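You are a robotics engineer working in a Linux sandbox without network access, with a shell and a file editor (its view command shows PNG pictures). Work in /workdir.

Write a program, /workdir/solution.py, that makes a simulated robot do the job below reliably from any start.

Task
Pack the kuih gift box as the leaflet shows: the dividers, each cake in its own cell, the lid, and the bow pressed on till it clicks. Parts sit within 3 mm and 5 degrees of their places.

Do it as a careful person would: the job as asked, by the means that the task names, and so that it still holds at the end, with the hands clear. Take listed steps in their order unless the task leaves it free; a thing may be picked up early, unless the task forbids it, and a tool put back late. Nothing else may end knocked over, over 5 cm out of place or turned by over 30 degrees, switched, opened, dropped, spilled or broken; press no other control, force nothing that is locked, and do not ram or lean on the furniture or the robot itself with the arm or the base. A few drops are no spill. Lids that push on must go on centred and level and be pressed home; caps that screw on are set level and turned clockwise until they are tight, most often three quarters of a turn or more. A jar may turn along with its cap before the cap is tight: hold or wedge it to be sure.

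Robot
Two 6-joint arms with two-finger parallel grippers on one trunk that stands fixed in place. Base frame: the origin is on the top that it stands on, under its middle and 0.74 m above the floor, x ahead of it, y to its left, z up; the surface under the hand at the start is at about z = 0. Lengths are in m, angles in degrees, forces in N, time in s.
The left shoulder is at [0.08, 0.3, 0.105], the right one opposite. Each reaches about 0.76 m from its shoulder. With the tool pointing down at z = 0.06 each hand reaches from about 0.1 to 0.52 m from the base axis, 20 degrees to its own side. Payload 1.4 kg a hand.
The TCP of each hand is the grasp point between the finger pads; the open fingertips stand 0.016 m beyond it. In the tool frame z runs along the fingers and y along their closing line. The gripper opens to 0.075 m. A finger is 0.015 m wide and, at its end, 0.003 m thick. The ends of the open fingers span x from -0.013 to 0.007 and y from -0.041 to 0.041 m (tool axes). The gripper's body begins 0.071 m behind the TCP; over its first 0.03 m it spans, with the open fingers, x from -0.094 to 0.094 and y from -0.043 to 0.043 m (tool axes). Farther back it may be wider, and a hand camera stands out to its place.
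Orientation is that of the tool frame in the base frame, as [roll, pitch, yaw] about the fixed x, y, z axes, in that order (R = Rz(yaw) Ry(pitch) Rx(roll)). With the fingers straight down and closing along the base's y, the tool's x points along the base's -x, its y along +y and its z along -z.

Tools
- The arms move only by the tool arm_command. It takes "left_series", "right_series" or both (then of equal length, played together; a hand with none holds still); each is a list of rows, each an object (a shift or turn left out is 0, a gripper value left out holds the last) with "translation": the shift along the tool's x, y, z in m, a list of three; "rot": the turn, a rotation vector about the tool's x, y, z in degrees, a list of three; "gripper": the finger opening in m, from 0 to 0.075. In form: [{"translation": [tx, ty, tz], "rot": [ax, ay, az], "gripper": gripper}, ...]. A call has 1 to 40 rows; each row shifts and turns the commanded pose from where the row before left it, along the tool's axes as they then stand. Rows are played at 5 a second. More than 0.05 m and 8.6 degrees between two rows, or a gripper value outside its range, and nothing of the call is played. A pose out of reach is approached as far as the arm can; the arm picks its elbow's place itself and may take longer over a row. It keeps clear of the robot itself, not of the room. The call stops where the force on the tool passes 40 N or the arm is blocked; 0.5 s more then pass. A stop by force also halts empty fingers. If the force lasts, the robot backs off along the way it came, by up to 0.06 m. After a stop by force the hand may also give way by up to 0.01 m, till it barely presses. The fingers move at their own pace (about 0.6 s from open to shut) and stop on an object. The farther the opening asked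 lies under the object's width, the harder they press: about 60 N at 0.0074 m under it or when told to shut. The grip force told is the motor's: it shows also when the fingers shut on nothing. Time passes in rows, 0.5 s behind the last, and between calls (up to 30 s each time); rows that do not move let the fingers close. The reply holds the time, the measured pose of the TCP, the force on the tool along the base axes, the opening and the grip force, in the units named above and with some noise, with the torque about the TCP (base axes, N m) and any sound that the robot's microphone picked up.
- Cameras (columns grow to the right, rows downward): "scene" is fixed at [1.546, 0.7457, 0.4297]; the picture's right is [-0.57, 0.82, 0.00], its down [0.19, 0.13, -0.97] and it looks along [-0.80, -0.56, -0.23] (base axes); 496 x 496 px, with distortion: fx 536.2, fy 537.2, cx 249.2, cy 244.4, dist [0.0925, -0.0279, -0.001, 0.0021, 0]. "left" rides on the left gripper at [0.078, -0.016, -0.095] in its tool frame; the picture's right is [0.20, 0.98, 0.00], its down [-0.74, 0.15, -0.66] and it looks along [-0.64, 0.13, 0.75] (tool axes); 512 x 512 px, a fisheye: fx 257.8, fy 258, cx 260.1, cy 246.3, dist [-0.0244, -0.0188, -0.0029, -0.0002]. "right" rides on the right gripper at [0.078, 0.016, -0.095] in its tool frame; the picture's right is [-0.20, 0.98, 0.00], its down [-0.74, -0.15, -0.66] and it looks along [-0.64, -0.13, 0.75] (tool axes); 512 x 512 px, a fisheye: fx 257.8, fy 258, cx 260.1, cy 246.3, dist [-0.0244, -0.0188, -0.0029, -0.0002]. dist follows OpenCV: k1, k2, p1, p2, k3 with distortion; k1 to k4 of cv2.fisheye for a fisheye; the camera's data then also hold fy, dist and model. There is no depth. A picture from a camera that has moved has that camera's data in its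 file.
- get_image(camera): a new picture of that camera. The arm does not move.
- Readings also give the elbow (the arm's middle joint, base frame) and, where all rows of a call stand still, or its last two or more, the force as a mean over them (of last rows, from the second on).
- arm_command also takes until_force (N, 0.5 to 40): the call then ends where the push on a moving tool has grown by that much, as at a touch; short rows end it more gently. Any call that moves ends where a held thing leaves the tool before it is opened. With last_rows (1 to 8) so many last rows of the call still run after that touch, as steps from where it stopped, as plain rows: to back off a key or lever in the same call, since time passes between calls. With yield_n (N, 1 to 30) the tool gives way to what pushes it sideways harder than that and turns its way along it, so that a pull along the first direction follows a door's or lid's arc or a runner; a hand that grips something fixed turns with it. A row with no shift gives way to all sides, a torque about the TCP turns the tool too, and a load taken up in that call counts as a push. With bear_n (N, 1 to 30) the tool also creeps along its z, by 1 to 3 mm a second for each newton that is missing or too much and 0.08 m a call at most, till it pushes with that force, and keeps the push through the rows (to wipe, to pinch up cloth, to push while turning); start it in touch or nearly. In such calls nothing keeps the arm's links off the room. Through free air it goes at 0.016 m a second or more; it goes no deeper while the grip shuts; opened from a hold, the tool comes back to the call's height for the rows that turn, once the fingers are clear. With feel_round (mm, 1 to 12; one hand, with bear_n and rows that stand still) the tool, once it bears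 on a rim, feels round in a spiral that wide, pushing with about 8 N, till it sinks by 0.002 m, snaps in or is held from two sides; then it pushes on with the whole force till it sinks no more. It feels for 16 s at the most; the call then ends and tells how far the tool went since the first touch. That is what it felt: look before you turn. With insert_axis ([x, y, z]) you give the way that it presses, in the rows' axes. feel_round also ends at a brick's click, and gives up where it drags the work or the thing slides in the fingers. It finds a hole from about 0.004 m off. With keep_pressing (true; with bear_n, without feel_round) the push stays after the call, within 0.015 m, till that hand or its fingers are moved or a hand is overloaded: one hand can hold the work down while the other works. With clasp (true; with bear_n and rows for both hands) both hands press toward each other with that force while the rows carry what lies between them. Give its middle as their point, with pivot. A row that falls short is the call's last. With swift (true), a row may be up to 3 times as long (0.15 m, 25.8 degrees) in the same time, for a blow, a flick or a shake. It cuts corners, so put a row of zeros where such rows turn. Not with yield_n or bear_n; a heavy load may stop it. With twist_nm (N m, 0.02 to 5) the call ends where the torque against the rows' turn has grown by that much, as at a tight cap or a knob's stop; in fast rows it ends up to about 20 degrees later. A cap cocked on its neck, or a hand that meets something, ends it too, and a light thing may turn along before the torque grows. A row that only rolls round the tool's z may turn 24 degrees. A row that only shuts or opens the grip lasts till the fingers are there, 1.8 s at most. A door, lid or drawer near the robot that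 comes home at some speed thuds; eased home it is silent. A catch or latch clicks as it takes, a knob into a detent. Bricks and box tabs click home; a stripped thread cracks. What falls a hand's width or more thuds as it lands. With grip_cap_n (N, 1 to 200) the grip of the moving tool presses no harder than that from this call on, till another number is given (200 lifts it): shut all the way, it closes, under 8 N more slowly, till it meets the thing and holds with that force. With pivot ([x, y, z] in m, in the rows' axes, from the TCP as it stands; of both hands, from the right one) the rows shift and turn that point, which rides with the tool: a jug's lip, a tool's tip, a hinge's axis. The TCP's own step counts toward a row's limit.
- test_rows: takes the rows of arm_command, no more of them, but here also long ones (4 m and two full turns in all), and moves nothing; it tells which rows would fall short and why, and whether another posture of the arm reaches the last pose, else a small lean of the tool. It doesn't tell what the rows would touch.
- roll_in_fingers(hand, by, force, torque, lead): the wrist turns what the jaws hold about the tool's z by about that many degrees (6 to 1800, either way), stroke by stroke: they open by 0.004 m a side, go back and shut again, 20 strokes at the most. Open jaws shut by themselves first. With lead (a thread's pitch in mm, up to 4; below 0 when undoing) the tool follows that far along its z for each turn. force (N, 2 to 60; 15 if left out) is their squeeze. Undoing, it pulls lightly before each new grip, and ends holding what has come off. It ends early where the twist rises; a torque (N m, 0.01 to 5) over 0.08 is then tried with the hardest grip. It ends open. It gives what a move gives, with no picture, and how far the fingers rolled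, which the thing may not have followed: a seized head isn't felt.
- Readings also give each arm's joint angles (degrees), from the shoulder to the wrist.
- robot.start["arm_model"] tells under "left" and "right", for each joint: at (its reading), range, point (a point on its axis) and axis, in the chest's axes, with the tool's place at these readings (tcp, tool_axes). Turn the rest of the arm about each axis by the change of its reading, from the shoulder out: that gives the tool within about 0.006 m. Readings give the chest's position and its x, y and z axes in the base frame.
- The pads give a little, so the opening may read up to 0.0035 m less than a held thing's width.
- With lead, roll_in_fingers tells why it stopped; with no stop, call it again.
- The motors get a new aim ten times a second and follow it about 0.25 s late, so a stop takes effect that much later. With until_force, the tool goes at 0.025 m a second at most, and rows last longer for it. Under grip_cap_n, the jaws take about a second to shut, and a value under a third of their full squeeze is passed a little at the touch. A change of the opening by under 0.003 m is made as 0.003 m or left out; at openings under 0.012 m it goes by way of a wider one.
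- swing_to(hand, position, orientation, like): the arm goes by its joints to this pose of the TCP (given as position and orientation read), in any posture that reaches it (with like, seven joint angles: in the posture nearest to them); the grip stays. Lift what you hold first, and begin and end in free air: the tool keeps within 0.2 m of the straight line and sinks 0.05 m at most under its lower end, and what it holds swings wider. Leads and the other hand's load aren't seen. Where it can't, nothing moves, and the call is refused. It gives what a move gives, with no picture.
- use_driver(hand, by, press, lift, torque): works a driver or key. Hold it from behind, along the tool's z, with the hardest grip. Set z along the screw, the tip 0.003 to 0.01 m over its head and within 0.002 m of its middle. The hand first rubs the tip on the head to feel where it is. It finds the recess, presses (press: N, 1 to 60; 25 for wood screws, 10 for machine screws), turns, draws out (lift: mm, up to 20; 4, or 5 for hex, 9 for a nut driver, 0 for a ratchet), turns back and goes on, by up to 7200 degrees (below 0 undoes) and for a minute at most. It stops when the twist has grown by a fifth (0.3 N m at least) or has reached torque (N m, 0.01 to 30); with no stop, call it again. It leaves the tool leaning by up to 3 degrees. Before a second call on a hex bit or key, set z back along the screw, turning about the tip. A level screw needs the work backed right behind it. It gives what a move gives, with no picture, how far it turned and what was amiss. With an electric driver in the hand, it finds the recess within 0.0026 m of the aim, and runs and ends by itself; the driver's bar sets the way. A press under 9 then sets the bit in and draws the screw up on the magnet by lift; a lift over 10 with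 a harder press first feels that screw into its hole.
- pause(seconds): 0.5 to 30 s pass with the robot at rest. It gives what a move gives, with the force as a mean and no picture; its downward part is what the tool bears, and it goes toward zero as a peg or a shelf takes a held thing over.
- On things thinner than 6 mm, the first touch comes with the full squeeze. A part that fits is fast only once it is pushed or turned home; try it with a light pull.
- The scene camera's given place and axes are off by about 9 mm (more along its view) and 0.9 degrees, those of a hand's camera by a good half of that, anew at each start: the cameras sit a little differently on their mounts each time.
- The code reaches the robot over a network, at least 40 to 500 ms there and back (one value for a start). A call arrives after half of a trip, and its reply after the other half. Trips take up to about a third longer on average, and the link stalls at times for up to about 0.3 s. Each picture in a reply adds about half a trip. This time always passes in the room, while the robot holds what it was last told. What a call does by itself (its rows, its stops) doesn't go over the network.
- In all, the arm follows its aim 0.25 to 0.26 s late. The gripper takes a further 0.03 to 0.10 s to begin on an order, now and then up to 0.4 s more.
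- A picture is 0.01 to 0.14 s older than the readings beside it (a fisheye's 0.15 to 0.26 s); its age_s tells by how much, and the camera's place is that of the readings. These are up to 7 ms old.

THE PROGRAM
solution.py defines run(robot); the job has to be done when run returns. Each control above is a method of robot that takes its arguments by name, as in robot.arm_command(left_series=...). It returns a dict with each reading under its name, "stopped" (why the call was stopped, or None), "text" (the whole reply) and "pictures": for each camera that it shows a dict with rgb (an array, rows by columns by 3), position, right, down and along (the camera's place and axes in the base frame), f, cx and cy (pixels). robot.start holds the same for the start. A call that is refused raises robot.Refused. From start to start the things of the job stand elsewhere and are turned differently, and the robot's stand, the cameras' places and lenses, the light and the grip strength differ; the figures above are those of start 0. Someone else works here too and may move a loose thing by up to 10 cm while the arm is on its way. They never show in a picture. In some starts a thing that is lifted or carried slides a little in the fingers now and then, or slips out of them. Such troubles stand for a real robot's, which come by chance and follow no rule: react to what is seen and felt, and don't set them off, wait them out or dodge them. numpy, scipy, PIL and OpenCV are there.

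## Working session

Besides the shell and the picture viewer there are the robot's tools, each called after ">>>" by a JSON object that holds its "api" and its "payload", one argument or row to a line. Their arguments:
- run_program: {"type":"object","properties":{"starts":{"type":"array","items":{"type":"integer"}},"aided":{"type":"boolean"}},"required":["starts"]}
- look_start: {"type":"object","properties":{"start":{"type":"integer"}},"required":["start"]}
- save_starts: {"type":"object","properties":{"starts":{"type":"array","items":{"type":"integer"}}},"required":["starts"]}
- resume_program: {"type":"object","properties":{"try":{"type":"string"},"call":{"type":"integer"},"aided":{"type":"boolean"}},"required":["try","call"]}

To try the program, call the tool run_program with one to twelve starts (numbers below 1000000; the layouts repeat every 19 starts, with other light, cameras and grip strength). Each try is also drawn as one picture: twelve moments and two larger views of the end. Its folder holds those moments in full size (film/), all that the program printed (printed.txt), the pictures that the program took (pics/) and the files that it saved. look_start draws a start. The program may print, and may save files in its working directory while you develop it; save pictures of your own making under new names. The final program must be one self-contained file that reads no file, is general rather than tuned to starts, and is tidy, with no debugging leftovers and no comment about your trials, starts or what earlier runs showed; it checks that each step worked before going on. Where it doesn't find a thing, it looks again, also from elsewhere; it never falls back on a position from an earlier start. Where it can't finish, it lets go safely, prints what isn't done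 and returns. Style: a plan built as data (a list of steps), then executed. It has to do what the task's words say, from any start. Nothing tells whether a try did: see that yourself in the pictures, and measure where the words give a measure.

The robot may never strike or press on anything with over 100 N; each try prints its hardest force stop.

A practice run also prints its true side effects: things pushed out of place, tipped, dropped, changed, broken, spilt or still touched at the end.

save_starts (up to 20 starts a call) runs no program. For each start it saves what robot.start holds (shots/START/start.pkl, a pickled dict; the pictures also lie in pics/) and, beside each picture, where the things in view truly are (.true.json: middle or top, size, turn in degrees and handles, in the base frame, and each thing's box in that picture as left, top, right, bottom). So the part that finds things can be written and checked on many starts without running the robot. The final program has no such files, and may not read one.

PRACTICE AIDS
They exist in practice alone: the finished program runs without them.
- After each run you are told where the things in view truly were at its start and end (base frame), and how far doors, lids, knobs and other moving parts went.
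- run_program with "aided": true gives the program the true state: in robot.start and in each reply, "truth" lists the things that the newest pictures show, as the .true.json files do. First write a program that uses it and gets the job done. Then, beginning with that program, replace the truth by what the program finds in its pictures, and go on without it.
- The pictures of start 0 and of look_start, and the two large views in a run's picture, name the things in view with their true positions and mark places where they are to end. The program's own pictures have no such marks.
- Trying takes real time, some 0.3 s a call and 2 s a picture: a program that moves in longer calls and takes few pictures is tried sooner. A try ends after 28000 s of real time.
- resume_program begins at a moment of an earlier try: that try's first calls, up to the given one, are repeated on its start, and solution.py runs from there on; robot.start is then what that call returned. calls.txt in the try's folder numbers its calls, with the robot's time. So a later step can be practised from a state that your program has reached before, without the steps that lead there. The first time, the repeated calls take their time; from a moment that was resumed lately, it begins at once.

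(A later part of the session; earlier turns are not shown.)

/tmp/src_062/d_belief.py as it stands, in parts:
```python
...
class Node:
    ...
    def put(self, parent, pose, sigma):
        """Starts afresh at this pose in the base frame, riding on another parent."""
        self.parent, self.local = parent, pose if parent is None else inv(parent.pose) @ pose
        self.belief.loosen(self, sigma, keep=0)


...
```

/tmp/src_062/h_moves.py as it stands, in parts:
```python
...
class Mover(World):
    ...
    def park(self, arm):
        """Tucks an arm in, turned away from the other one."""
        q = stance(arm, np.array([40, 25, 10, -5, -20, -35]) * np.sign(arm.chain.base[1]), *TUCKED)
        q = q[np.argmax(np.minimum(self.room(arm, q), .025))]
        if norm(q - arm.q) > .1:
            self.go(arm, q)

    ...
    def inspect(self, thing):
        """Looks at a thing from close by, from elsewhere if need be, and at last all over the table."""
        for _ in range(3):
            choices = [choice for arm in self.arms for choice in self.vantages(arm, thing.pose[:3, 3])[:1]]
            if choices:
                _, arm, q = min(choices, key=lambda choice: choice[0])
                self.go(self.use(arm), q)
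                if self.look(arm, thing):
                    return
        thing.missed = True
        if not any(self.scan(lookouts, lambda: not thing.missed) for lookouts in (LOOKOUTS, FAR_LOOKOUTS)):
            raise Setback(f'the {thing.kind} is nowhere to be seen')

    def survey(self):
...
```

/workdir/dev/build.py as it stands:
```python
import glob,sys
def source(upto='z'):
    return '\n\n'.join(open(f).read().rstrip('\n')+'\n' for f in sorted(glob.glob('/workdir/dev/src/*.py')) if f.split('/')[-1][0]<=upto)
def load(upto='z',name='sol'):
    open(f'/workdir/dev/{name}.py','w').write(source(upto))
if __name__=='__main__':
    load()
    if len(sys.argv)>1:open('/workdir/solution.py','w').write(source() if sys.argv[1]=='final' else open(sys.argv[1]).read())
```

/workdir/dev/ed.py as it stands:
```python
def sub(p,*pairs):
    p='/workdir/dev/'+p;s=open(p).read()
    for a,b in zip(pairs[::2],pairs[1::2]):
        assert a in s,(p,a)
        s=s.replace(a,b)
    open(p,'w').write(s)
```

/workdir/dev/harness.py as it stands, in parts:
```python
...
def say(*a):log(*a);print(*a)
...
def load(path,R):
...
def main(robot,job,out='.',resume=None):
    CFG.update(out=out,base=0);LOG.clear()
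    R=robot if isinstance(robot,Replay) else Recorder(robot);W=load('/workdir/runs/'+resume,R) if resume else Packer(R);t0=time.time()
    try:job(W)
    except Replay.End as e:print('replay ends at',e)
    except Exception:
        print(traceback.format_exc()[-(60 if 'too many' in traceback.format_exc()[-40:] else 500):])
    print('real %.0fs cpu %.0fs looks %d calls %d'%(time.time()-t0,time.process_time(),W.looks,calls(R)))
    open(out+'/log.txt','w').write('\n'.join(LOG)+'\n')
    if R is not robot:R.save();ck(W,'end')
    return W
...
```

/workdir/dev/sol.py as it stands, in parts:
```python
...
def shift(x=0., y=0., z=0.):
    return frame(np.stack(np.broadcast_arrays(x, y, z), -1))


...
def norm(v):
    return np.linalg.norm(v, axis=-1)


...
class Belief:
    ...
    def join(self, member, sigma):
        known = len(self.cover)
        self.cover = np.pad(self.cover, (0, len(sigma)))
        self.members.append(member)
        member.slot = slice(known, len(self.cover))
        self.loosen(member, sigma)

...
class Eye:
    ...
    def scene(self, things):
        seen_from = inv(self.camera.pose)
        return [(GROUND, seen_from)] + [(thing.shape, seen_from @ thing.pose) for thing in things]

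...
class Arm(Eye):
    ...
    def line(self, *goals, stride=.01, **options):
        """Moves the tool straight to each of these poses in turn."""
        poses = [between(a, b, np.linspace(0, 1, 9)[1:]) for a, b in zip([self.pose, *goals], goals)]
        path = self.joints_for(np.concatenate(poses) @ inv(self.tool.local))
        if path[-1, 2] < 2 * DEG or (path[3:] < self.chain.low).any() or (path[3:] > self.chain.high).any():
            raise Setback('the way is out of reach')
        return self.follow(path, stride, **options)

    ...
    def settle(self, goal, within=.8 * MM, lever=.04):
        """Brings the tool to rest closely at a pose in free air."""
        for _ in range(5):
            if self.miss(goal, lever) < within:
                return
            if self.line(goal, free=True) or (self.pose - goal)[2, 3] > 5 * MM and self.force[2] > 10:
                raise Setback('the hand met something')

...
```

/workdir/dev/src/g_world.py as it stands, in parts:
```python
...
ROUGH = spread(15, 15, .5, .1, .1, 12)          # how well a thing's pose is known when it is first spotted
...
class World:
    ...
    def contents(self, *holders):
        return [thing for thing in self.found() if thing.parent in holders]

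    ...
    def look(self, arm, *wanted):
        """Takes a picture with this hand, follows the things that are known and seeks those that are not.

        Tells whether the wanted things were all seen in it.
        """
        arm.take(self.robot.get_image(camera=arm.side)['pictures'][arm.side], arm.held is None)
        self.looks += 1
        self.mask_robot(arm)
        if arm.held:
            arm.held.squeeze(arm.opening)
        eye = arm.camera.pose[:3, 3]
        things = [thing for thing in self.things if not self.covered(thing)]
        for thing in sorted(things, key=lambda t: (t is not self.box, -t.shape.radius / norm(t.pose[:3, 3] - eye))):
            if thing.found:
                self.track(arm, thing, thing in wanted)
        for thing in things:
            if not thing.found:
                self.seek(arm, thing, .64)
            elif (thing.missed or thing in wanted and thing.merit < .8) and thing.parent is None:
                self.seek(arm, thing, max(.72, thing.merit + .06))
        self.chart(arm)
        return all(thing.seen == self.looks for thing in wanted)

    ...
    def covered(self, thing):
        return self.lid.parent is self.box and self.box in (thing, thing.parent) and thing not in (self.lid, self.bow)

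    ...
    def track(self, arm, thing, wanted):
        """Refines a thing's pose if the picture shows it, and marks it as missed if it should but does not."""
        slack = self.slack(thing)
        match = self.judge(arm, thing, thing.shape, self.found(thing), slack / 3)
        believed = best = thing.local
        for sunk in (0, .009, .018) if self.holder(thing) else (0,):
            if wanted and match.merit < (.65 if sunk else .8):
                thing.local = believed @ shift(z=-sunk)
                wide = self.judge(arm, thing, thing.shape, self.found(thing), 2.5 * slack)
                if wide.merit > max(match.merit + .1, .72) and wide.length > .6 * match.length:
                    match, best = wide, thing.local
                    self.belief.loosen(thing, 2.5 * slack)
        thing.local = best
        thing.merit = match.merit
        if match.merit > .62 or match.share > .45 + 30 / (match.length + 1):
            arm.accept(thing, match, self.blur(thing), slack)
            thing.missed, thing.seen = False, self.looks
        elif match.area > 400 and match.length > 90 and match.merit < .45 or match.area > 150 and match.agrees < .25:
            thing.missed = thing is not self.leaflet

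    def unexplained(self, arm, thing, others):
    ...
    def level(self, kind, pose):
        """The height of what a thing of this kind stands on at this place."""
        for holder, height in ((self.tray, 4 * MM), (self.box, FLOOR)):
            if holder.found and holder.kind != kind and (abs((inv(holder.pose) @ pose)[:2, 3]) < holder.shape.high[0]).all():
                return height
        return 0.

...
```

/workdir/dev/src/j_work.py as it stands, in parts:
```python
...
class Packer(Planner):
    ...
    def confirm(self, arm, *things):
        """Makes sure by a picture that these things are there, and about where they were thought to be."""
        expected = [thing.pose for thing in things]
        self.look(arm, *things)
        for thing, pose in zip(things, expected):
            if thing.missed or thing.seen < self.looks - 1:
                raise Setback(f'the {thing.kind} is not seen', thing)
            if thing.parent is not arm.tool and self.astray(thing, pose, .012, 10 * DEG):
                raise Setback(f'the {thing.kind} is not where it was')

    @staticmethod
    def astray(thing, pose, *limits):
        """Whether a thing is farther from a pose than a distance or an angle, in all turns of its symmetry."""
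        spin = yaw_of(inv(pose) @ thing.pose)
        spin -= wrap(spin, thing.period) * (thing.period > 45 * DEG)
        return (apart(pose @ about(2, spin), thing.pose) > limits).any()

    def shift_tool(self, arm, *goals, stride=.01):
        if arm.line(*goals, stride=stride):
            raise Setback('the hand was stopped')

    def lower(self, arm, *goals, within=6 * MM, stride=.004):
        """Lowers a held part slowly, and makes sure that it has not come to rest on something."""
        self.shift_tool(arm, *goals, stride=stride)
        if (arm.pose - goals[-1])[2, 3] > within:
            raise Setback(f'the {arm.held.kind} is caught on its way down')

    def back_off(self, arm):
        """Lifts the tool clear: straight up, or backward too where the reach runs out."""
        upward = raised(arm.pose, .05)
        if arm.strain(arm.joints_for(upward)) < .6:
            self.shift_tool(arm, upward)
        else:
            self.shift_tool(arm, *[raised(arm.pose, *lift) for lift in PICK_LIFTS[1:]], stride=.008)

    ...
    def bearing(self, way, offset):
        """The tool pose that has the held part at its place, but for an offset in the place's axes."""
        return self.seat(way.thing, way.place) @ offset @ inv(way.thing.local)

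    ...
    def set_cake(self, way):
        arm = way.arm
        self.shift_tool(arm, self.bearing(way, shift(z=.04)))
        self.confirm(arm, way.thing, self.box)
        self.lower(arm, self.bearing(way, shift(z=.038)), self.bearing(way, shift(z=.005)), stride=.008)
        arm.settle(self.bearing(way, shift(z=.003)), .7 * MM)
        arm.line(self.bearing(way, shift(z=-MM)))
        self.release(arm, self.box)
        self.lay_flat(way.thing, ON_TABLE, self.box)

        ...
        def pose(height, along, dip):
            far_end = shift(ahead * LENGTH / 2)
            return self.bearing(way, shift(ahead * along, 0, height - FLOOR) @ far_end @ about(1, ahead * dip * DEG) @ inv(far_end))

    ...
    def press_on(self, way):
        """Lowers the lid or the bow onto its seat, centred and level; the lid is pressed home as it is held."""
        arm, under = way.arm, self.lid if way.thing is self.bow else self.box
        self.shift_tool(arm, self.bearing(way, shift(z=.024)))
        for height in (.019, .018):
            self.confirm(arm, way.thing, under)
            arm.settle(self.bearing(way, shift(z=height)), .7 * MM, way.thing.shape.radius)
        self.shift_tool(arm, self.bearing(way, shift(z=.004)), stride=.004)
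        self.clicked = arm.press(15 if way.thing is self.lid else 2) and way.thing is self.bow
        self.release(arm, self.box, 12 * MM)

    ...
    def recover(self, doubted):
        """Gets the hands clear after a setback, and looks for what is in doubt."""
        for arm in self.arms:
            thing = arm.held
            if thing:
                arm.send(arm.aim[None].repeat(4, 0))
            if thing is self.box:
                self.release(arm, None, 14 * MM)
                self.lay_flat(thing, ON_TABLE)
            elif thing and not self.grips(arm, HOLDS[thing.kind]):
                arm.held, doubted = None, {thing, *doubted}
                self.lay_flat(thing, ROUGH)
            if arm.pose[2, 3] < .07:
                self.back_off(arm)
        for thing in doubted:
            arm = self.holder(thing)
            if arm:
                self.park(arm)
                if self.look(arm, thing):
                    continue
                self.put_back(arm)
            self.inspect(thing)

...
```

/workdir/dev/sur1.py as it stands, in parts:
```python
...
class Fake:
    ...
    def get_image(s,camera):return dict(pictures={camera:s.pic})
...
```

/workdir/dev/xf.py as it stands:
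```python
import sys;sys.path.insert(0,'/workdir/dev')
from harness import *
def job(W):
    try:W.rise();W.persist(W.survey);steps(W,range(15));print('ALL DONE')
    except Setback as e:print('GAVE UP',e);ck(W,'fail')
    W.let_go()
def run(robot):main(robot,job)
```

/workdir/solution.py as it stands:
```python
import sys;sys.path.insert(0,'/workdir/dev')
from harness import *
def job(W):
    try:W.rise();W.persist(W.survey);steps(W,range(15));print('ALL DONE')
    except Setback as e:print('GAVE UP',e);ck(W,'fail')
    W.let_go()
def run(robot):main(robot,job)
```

```bash
cd /workdir/dev; cat > /tmp/p.py <<'E'
from ed import sub
sub('src/j_work.py',
"""        self.lower(arm, self.bearing(way, shift(z=.038)), self.bearing(way, shift(z=.005)), stride=.008)
        arm.settle(self.bearing(way, shift(z=.003)), .7 * MM)
        arm.line(self.bearing(way, shift(z=-MM)))
""","""        self.lower(arm, self.bearing(way, shift(z=.038)), self.bearing(way, shift(z=.004)), stride=.008)
        arm.settle(self.bearing(way, shift(z=MM)), .7 * MM)
""",
"""        self.shift_tool(arm, self.bearing(way, shift(z=.024)))
        for height in (.019, .018):
            self.confirm(arm, way.thing, under)
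            arm.settle(self.bearing(way, shift(z=height)), .7 * MM, way.thing.shape.radius)
        self.shift_tool(arm, self.bearing(way, shift(z=.004)), stride=.004)
""","""        aside = self.dice.uniform(-1, 1, 2) * min(self.setbacks, 2) * .7 * MM
        self.shift_tool(arm, self.bearing(way, shift(z=.024)))
        for height in (.02, .019):
            self.confirm(arm, way.thing, under)
            arm.settle(self.bearing(way, shift(*aside, height)), .7 * MM, way.thing.shape.radius)
        self.lower(arm, self.bearing(way, shift(*aside, .004)))
""",
"""            if arm.pose[2, 3] < .07:
                self.back_off(arm)
        for thing in doubted""","""            self.clear(arm)
        for thing in doubted""",
"""        if arm.pose[2, 3] < .07:
            self.back_off(arm)
        self.park(arm)""","""        self.clear(arm)
        self.park(arm)""",
"""    @staticmethod
    def grips(""","""    def clear(self, arm):
        \"\"\"Backs off if the tool is down among the things.\"\"\"
        if arm.pose[2, 3] < .07 + .025 * (self.lid.parent is self.box):
            self.back_off(arm)

    @staticmethod
    def grips(""")
sub('src/g_world.py',
"""                self.track(arm, thing, thing in wanted)
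""","""                self.track(arm, thing, thing in wanted)
        for holder in (self.box, self.rack):
            if sum(part.seen == self.looks for part in self.contents(holder)) > 2:
                holder.missed, holder.seen, holder.merit = False, self.looks, 1.
""",
"""            thing.missed = thing is not self.leaflet
""","""            thing.missed = thing is not self.leaflet and (wanted or arm.held is not self.lid)
""",
"""        for holder, height in ((self.tray, 4 * MM), (self.box, FLOOR)):
            if""","""        levels = [(self.lid, LID_SEAT + LID_TOP)] * (kind == 'bow' and self.covered(self.box))
        for holder, height in levels + [(self.tray, 4 * MM), (self.box, FLOOR)]:
            if""")
sub('src/h_moves.py',
"""        thing.missed = True
""","""        thing.missed = True
        if thing.parent is self.box:
            thing.put(None, thing.pose, ROUGH)
""")
E
python3 - < /tmp/p.py; python3 build.py xf.py; python3 -c "import sol"; sed -n 1,159p src/d_belief.py | head -80
```

```text
# ---------------------------------------------------------------- what is known

class Belief:
    """One Kalman filter over the errors of both arms, their cameras and the places of all things."""

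    def __init__(self):
        self.cover, self.members = np.zeros((0, 0)), []

    def join(self, member, sigma):
        known = len(self.cover)
        self.cover = np.pad(self.cover, (0, len(sigma)))
        self.members.append(member)
        member.slot = slice(known, len(self.cover))
        self.loosen(member, sigma)

    def loosen(self, member, sigma, keep=1.):
        """Adds doubt to a member's part of the state; keep is how much of the old error lasts."""
        self.cover[member.slot] *= keep
        self.cover[:, member.slot] *= keep
        self.cover[member.slot, member.slot] += covariance(sigma)

    def fuse(self, J, weight, pull):
        """Takes in a measurement of J @ state that is given in information form."""
        PJ = self.cover @ J.T
        gain = PJ @ np.linalg.inv(np.eye(len(J)) + weight @ J @ PJ)
        self.cover = self.cover - gain @ weight @ PJ.T
        self.cover = (self.cover + self.cover.T) / 2
        for member in self.members:
            member.correct(gain[member.slot] @ pull)


class Node:
    """A pose that is held relative to a parent node (None: the robot's base frame)."""

    def __init__(self, belief, parent, local, sigma):
        self.belief, self.parent, self.local = belief, parent, local
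        belief.join(self, sigma)

    @property
    def pose(self):
        return self.local if self.parent is None else self.parent.pose @ self.local

    def jacobian(self):
        """How the node moves, as a twist in the base frame, with each number of the filter's state."""
        J = np.zeros((6, len(self.belief.cover))) if self.parent is None else self.parent.jacobian()
        J[:, self.slot] += adjoint(self.pose)
        return J

    def correct(self, change):
        self.local = self.local @ twist(change)

    def relabel(self, turn):
        """Turns the node's axes about their z, as a symmetric thing allows."""
        cover, A = self.belief.cover, adjoint(about(2, -turn))
        self.local = self.local @ about(2, turn)
        cover[self.slot] = A @ cover[self.slot]
        cover[:, self.slot] = cover[:, self.slot] @ A.T

    def put(self, parent, pose, sigma):
        """Starts afresh at this pose in the base frame, riding on another parent."""
        self.parent, self.local = parent, pose if parent is None else inv(parent.pose) @ pose
        self.belief.loosen(self, sigma, keep=0)


class Chain:
    """An arm's nominal kinematics, in closed form and for stacks of poses.

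    Joints: heading, shoulder (from upright), elbow (from straight), wrist pitch, wrist yaw, roll.
    """

    def __init__(self, model, chest):
        joints = [0, 1, 3, 4, 5, 6]
        points, axes = np.array(model['point'])[joints] + chest, np.array(model['axis'])[joints]
        tool = frame(np.array(model['tcp']) + chest, np.array(model['tool_axes']).T)
        wrist = points[5] + axes[5] * ((points[4] - points[5]) @ axes[5])
        self.base = points[0] * [1, 1, 0]
        self.shoulder = np.array([norm((points[1] - points[0])[:2]), points[1, 2]])
        self.lengths = norm(np.diff([*points[1:4], wrist], axis=0))
        self.tip = (tool[:3, 3] - wrist) @ tool[:3, :3]
        sense = np.sign([axes[0, 2], 1, 1, 1, axes[4] @ tool[:3, 0], axes[5] @ tool[:3, 2]])
```

```bash
cd /workdir/dev; cat er.py | head -40; cat rec.py; python3 - <<'E'
import pickle
L=pickle.load(open('../runs/064_start0/rec.pkl','rb'))
print(type(L),len(L))
E
ls ../runs/064_start0 | grep -v "^L\|ck_"
```

```text
"""replays steps of aided tries and tells estimate minus truth (ahead, left, up as the camera looks), relative to a reference thing"""
from harness import *
import re
NAMES=dict(bow='bow',lid='lid',box='gift box')
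MID=dict(bow=.018,lid=.016,box=.019)
def truth_of(R,t):
    key=NAMES.get(t.kind) or (t.kind if t.family=='divider' else t.kind.split()[0]);tr=R.log[R.n-1][2].get('truth',[])
    c=[x for x in tr if key in x['name'] and (t.family!='cake' or 'cake' in x['name'])]
    est=apply(t.pose,[(0,0,MID.get(t.kind,.011 if t.family=='divider' else .013 if 'red' in t.kind else .014))])[0]
    if not c:return None
    x=min(c,key=lambda x:norm(x['centre']-est));return est-x['centre'],x
def replay(run,k,each,ks=None):
    R=Replay(f'/workdir/runs/{run}/rec.pkl');W=load(f'/workdir/runs/{run}/ck_{k}.pkl',R)
    m=re.search(r"resume='(.*?)'",open(f'/workdir/runs/{run}/solution.py').read())
    first=int(re.search(r'CK \w+ (\d+)',open(f'/workdir/runs/{run}/log.txt').read()).group(1)) if m else 0
    R.n=CFG['base']-first;CFG.update(base=first,out='/tmp/rp',draw=False);old=World.look;LOG.clear()
    def look(W,arm,*w):
        r=old(W,arm,*w);each(W,R,arm,w);return r
    World.look=look
    try:
        for j in ks or [k]:W.do(PLAN,j)
    except (Replay.End,Setback) as e:pass
    finally:World.look=old
    return W
def heading(arm):return about(2,np.arctan2(*arm.camera.pose[1::-1,2]))[:3,:3]
"""dev only: records every reply, so that a try can be replayed offline."""
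import pickle,time,traceback,numpy as np,cv2
class Recorder:
    def __init__(s,robot):s.robot=robot;s.start=robot.start;s.Refused=robot.Refused;s.log=[];s.truth={}
    def __getattr__(s,name):
        def call(**kw):
            r=getattr(s.robot,name)(**kw);s.log.append((name,kw,r));return r
        return call
    def save(s):pickle.dump((s.start,s.log),open('rec.pkl','wb'))
class Replay:
    class Refused(Exception):pass
    class End(BaseException):pass
    def __init__(s,path):s.start,s.log=pickle.load(open(path,'rb'));s.n=0
    def __getattr__(s,name):
        def call(**kw):
            if s.n>=len(s.log) or s.log[s.n][0]!=name:raise Replay.End(s.n)
            s.n+=1;return s.log[s.n-1][2]
        return call
<class 'tuple'> 2
calls.txt
film
film.png
log.txt
pics
printed.txt
rec.pkl
solution.py
```

```bash
cd /workdir/dev; python3 - <<'E'
import pickle
s,L=pickle.load(open('../runs/064_start0/rec.pkl','rb'))
print([t['name'] for t in s['truth']])
print(s['truth'][0]);
for n,kw,r in L[::-1]:
    if n=='get_image' and r.get('truth'):
        for t in r['truth']:print(t)
        break
E
tail -30 ../runs/064_start0/printed.txt | cut -c1-200; ls -la ../runs/064_start0/film | head -5
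```

```text
['gift box', 'yellow divider', 'yellow divider', 'white divider', 'white divider', 'yellow tapioca cake', 'pink layer cake', 'blue rice cake', 'green rice cake', 'red bean cake', 'green rice cake', 'blue rice cake', 'pink layer cake', 'yellow tapioca cake', 'clear lid', 'ribbon bow']
{'name': 'gift box', 'centre': [0.498, -0.01, 0.019], 'size': [0.186, 0.186, 0.038], 'yaw': 57.0, 'tilt': 0, 'foot_top_z': [0.0, 0.038]}
{'name': 'gift box', 'centre': [0.433, -0.038, 0.019], 'size': [0.186, 0.186, 0.038], 'yaw': 87.0, 'tilt': 0, 'foot_top_z': [0.0, 0.038]}
{'name': 'yellow divider', 'centre': [0.432, -0.069, 0.017], 'size': [0.179, 0.003, 0.022], 'yaw': 177.0, 'tilt': 0, 'foot_top_z': [0.006, 0.028]}
{'name': 'yellow divider', 'centre': [0.435, -0.008, 0.017], 'size': [0.179, 0.003, 0.022], 'yaw': 177.0, 'tilt': 0, 'foot_top_z': [0.006, 0.028]}
{'name': 'white divider', 'centre': [0.403, -0.038, 0.017], 'size': [0.179, 0.003, 0.022], 'yaw': 87.0, 'tilt': 0, 'foot_top_z': [0.006, 0.028]}
{'name': 'white divider', 'centre': [0.464, -0.04, 0.017], 'size': [0.179, 0.003, 0.022], 'yaw': 87.0, 'tilt': 0, 'foot_top_z': [0.006, 0.028]}
{'name': 'yellow tapioca cake', 'centre': [0.497, 0.02, 0.02], 'size': [0.032, 0.032, 0.028], 'yaw': -93.0, 'tilt': 0, 'foot_top_z': [0.006, 0.034]}
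{'name': 'pink layer cake', 'centre': [0.437, 0.022, 0.02], 'size': [0.032, 0.032, 0.028], 'yaw': 177.0, 'tilt': 0, 'foot_top_z': [0.006, 0.034]}
{'name': 'blue rice cake', 'centre': [0.376, 0.026, 0.02], 'size': [0.032, 0.032, 0.028], 'yaw': -3.0, 'tilt': 0, 'foot_top_z': [0.006, 0.034]}
{'name': 'green rice cake', 'centre': [0.494, -0.041, 0.02], 'size': [0.032, 0.032, 0.028], 'yaw': 87.0, 'tilt': 0, 'foot_top_z': [0.006, 0.034]}
{'name': 'red bean cake', 'centre': [0.433, -0.038, 0.019], 'size': [0.035, 0.035, 0.026], 'yaw': 170.0, 'tilt': 0, 'foot_top_z': [0.006, 0.032]}
{'name': 'green rice cake', 'centre': [0.372, -0.036, 0.02], 'size': [0.032, 0.032, 0.028], 'yaw': 87.0, 'tilt': 0, 'foot_top_z': [0.006, 0.034]}
{'name': 'blue rice cake', 'centre': [0.493, -0.102, 0.02], 'size': [0.032, 0.032, 0.028], 'yaw': 87.0, 'tilt': 0, 'foot_top_z': [0.006, 0.034]}
{'name': 'pink layer cake', 'centre': [0.43, -0.099, 0.02], 'size': [0.032, 0.032, 0.028], 'yaw': 178.0, 'tilt': 0, 'foot_top_z': [0.006, 0.034]}
{'name': 'yellow tapioca cake', 'centre': [0.369, -0.096, 0.02], 'size': [0.032, 0.032, 0.028], 'yaw': 87.0, 'tilt': 0, 'foot_top_z': [0.006, 0.034]}
{'name': 'clear lid', 'centre': [0.434, -0.037, 0.042], 'size': [0.194, 0.194, 0.032], 'yaw': 177.0, 'tilt': 0, 'foot_top_z': [0.026, 0.058]}
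{'name': 'ribbon bow', 'centre': [0.434, -0.037, 0.061], 'size': [0.046, 0.046, 0.036], 'yaw': -147.0, 'tilt': 0, 'foot_top_z': [0.043, 0.079]}
Setback: the pink cake does not sit right
Setback: the grip on the lid is amiss
ALL DONE
real 894s cpu 89s looks 142 calls 513
total 2168
drwxr-xr-x 2 agent agent   4096 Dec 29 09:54 .
drwxr-xr-x 4 agent agent   4096 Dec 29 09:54 ..
-rw-r--r-- 1 agent agent 183578 Jan  1  1970 00_0s.png
-rw-r--r-- 1 agent agent 180779 Jan  1  1970 01_27s.png
```

```bash
cd /workdir/dev; python3 - <<'E'
import cv2
im=cv2.imread('../runs/064_start0/film.png');print(im.shape)
E
ls ../runs/064_start0/film; cat ../start0/pics/000_scene.json | head -c 1200; ls ../start0/pics ../shots 2>/dev/null | head -40
```

```text
(1000, 1280, 3)
00_0s.png
01_27s.png
02_76s.png
03_100s.png
04_146s.png
05_184s.png
06_261s.png
07_329s.png
08_460s.png
09_570s.png
10_745s.png
11_786s.png
{"position": [1.546, 0.7457, 0.4297], "right": [-0.5742, 0.8187, 0.0], "down": [0.1852, 0.1299, -0.9741], "along": [-0.7975, -0.5593, -0.2262], "f": 536.2, "cx": 249.2, "cy": 244.4, "fy": 537.2, "dist": [0.0925, -0.0279, -0.001, 0.0021, 0], "model": "radial", "age_s": 0.069}../shots:
0
1
10
11
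12
13
14
15
16
17
18
2
3
4
5
6
7
8
9

../start0/pics:
000_left.json
000_left.png
000_right.json
000_right.png
000_scene.json
000_scene.png
```

View /workdir/runs/064_start0/film.png

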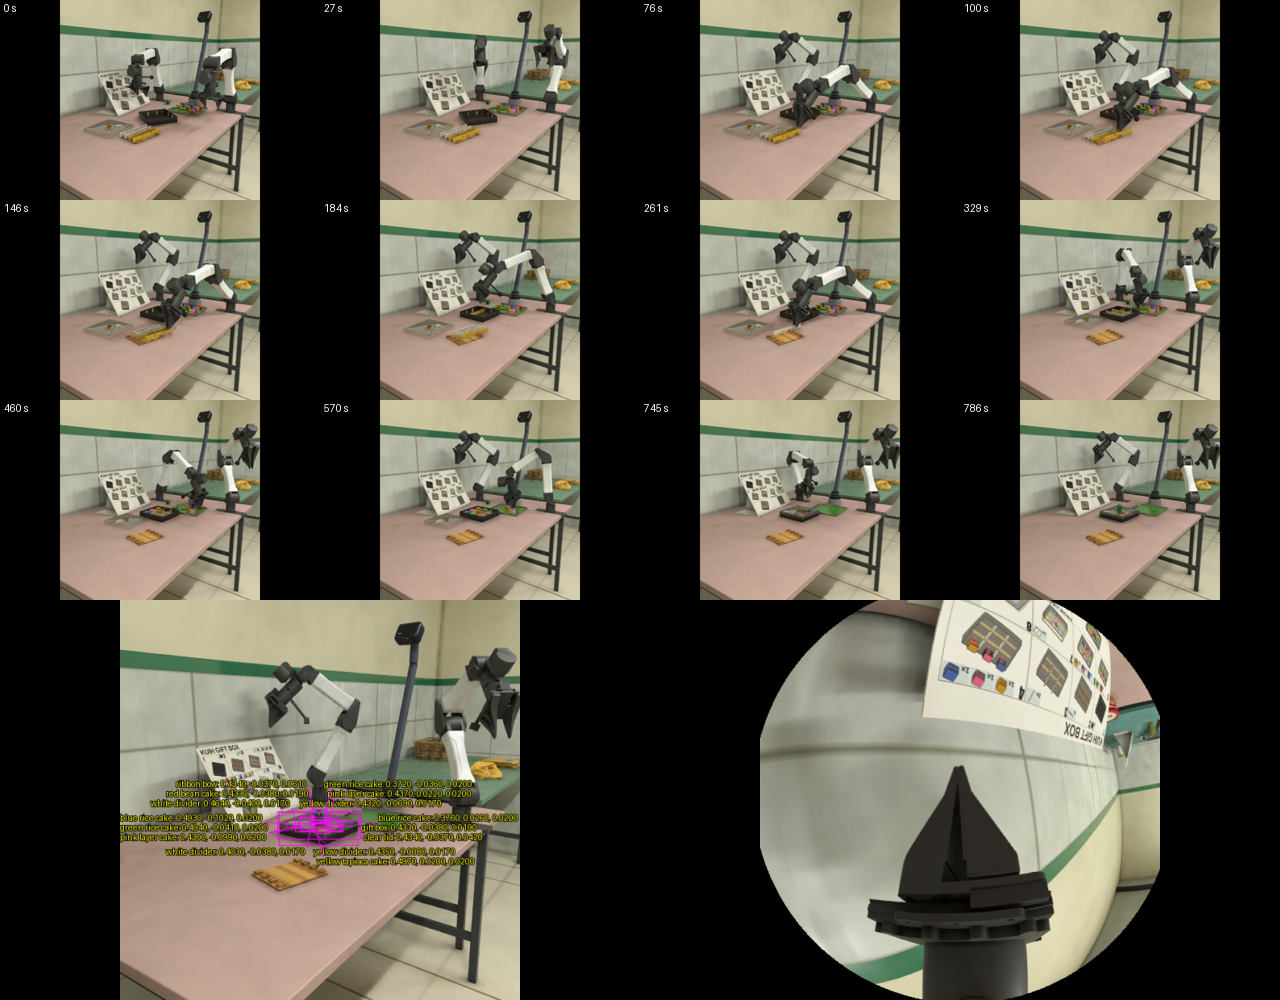

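```bash
cd /workdir/dev; python3 - <<'E'
import json,glob
for k in range(19):
    fs=glob.glob(f'../shots/{k}/**/*scene.true.json',recursive=True)
    d=json.load(open(fs[0]))
    ts=d if isinstance(d,list) else d.get('things',d)
    if k==0:print(type(d), list(d.keys()) if isinstance(d,dict) else '', {kk for t in ts for kk in t})
    g=lambda n:[t for t in ts if n in t['name']]
    print(k,[(n,g(n)[0].get('yaw',g(n)[0].get('turn'))) for n in ('gift box','yellow div','lid') if g(n)], g('gift box')[0]['centre'][:2] if g('gift box') else '')
E
```

```text
<class 'dict'> ['time_s', 'things'] {'box', 'name', 'foot_top_z', 'tilt', 'centre', 'size', 'yaw'}
0 [('gift box', 57.0), ('yellow div', 171.0), ('lid', -177.0)] [0.498, -0.01]
1 [('gift box', -133.0), ('yellow div', -132.0), ('lid', -121.0)] [0.291, 0.213]
2 [('gift box', -40.0), ('yellow div', -11.0), ('lid', 71.0)] [0.315, -0.266]
3 [('gift box', 25.0), ('yellow div', 157.0), ('lid', 166.0)] [0.501, 0.19]
4 [('gift box', -16.0), ('yellow div', 162.0), ('lid', -80.0)] [0.51, 0.034]
5 [('gift box', 80.0), ('yellow div', 167.0), ('lid', 168.0)] [0.453, 0.124]
6 [('gift box', -177.0), ('yellow div', 172.0), ('lid', -146.0)] [0.563, -0.124]
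7 [('gift box', -55.0), ('yellow div', -157.0), ('lid', 139.0)] [0.341, 0.253]
8 [('gift box', -128.0), ('yellow div', -147.0), ('lid', -51.0)] [0.319, 0.327]
9 [('gift box', 70.0), ('yellow div', -176.0), ('lid', -88.0)] [0.559, 0.216]
10 [('gift box', -22.0), ('yellow div', -175.0), ('lid', 89.0)] [0.492, 0.149]
11 [('gift box', -93.0), ('yellow div', 170.0), ('lid', -173.0)] [0.541, -0.002]
12 [('gift box', 0.0), ('yellow div', 177.0), ('lid', -73.0)] [0.525, 0.142]
13 [('gift box', -87.0), ('yellow div', 158.0), ('lid', -174.0)] [0.491, 0.072]
14 [('gift box', -86.0), ('yellow div', -170.0), ('lid', -169.0)] [0.477, 0.005]
15 [('gift box', 4.0), ('yellow div', 141.0), ('lid', -21.0)] [0.526, 0.06]
16 [('gift box', -121.0), ('yellow div', -41.0), ('lid', 117.0)] [0.477, -0.059]
17 [('gift box', 111.0), ('yellow div', 151.0), ('lid', 175.0)] [0.481, 0.041]
18 [('gift box', -36.0), ('yellow div', -148.0), ('lid', 37.0)] [0.323, 0.225]
```

View /workdir/start0/pics/000_right.png

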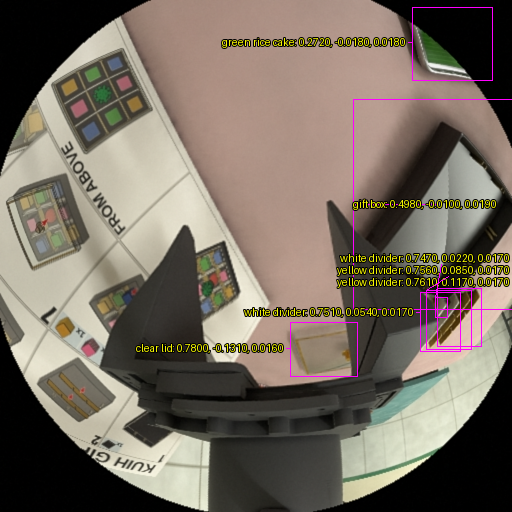

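```bash
cd /workdir/dev; cat > score.py <<'E'
import numpy as np
CELLS={'yellow tapioca':[(1,1),(-1,-1)],'pink':[(0,1),(0,-1)],'blue':[(-1,1),(1,-1)],'green':[(1,0),(-1,0)],'red':[(0,0)]}
def score(tr):
    g=lambda n:[t for t in tr if n in t['name']]
    box=g('gift box')[0];best=None
    for q in (0,90):
        a=np.radians(box['yaw']+q);R=np.array([[np.cos(a),np.sin(a)],[-np.sin(a),np.cos(a)]]);out=[]
        def put(t,places,z,period,turn=0):
            p=R@(np.array(t['centre'][:2])-box['centre'][:2])*1e3
            e=min(np.linalg.norm(np.r_[p-pl,t['centre'][2]*1e3-z]) for pl in places)
            ang=abs((t['yaw']-box['yaw']-q-turn+period/2)%period-period/2) if period else 0
            out.append((t['name'][0]+t['name'].split()[-1][0],e,max(ang,t.get('tilt',0))))
        for t in g('yellow div'):put(t,[(0,30.5),(0,-30.5)],17,180)
        for t in g('white div'):put(t,[(30.5,0),(-30.5,0)],17,180,90)
        for n,c in CELLS.items():
            for t in g(n):put(t,np.array(c)*61,19 if n=='red' else 20,0 if n=='red' else 90)
        for t in g('lid'):put(t,[(0,0)],42,90)
        for t in g('bow'):put(t,[(0,0)],61,0)
        if best is None or sum(o[1] for o in out)<sum(o[1] for o in best):best=out
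    w=max(best,key=lambda o:o[1]);v=max(best,key=lambda o:o[2])
    return 'SCORE %d parts, worst %s %.1f mm, %s %.0f deg | '%(len(best),w[0],w[1],v[0],v[2])+' '.join('%.1f'%o[1] for o in best)
E
cat > /tmp/p.py <<'E'
from ed import sub
sub('harness.py',"""    print('real %.0fs""","""    if R is not robot and 'truth' in robot.start:
        import score
        try:say(score.score(robot.get_image(camera='scene')['truth']))
        except Exception as e:print('no score',repr(e))
    print('real %.0fs""")
E
python3 - < /tmp/p.py; python3 - <<'E'
import pickle,score
for k in (0,3,7,10,11):
    s,L=pickle.load(open(f'../runs/064_start{k}/rec.pkl','rb'))
    print(score.score([r for n,kw,r in L if n=='get_image' and len(r.get('truth',[]))>14][-1]['truth']))
E
python3 build.py xf.py
```

```text
SCORE 15 parts, worst bc 2.3 mm, pc 1 deg | 0.8 0.6 1.7 0.7 0.3 0.3 1.2 0.2 0.7 2.3 0.2 1.2 0.0 1.4 1.4
SCORE 15 parts, worst gc 2.0 mm, gc 1 deg | 0.4 0.4 0.6 0.4 0.4 1.1 0.9 1.2 1.4 1.3 2.0 0.9 1.4 1.0 1.0
SCORE 15 parts, worst cl 2.2 mm, yd 0 deg | 0.5 0.5 1.1 0.5 0.0 1.4 1.0 1.0 1.0 1.0 1.4 1.0 1.4 2.2 2.2
SCORE 15 parts, worst pc 1.9 mm, yd 0 deg | 1.1 0.3 1.2 0.8 1.1 1.1 1.6 1.9 1.7 1.8 1.8 1.4 1.4 1.4 1.4
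SCORE 15 parts, worst pc 2.0 mm, yc 1 deg | 0.8 0.5 0.5 0.7 0.6 1.0 1.4 2.0 1.9 1.3 1.6 0.7 2.0 1.0 1.0
```

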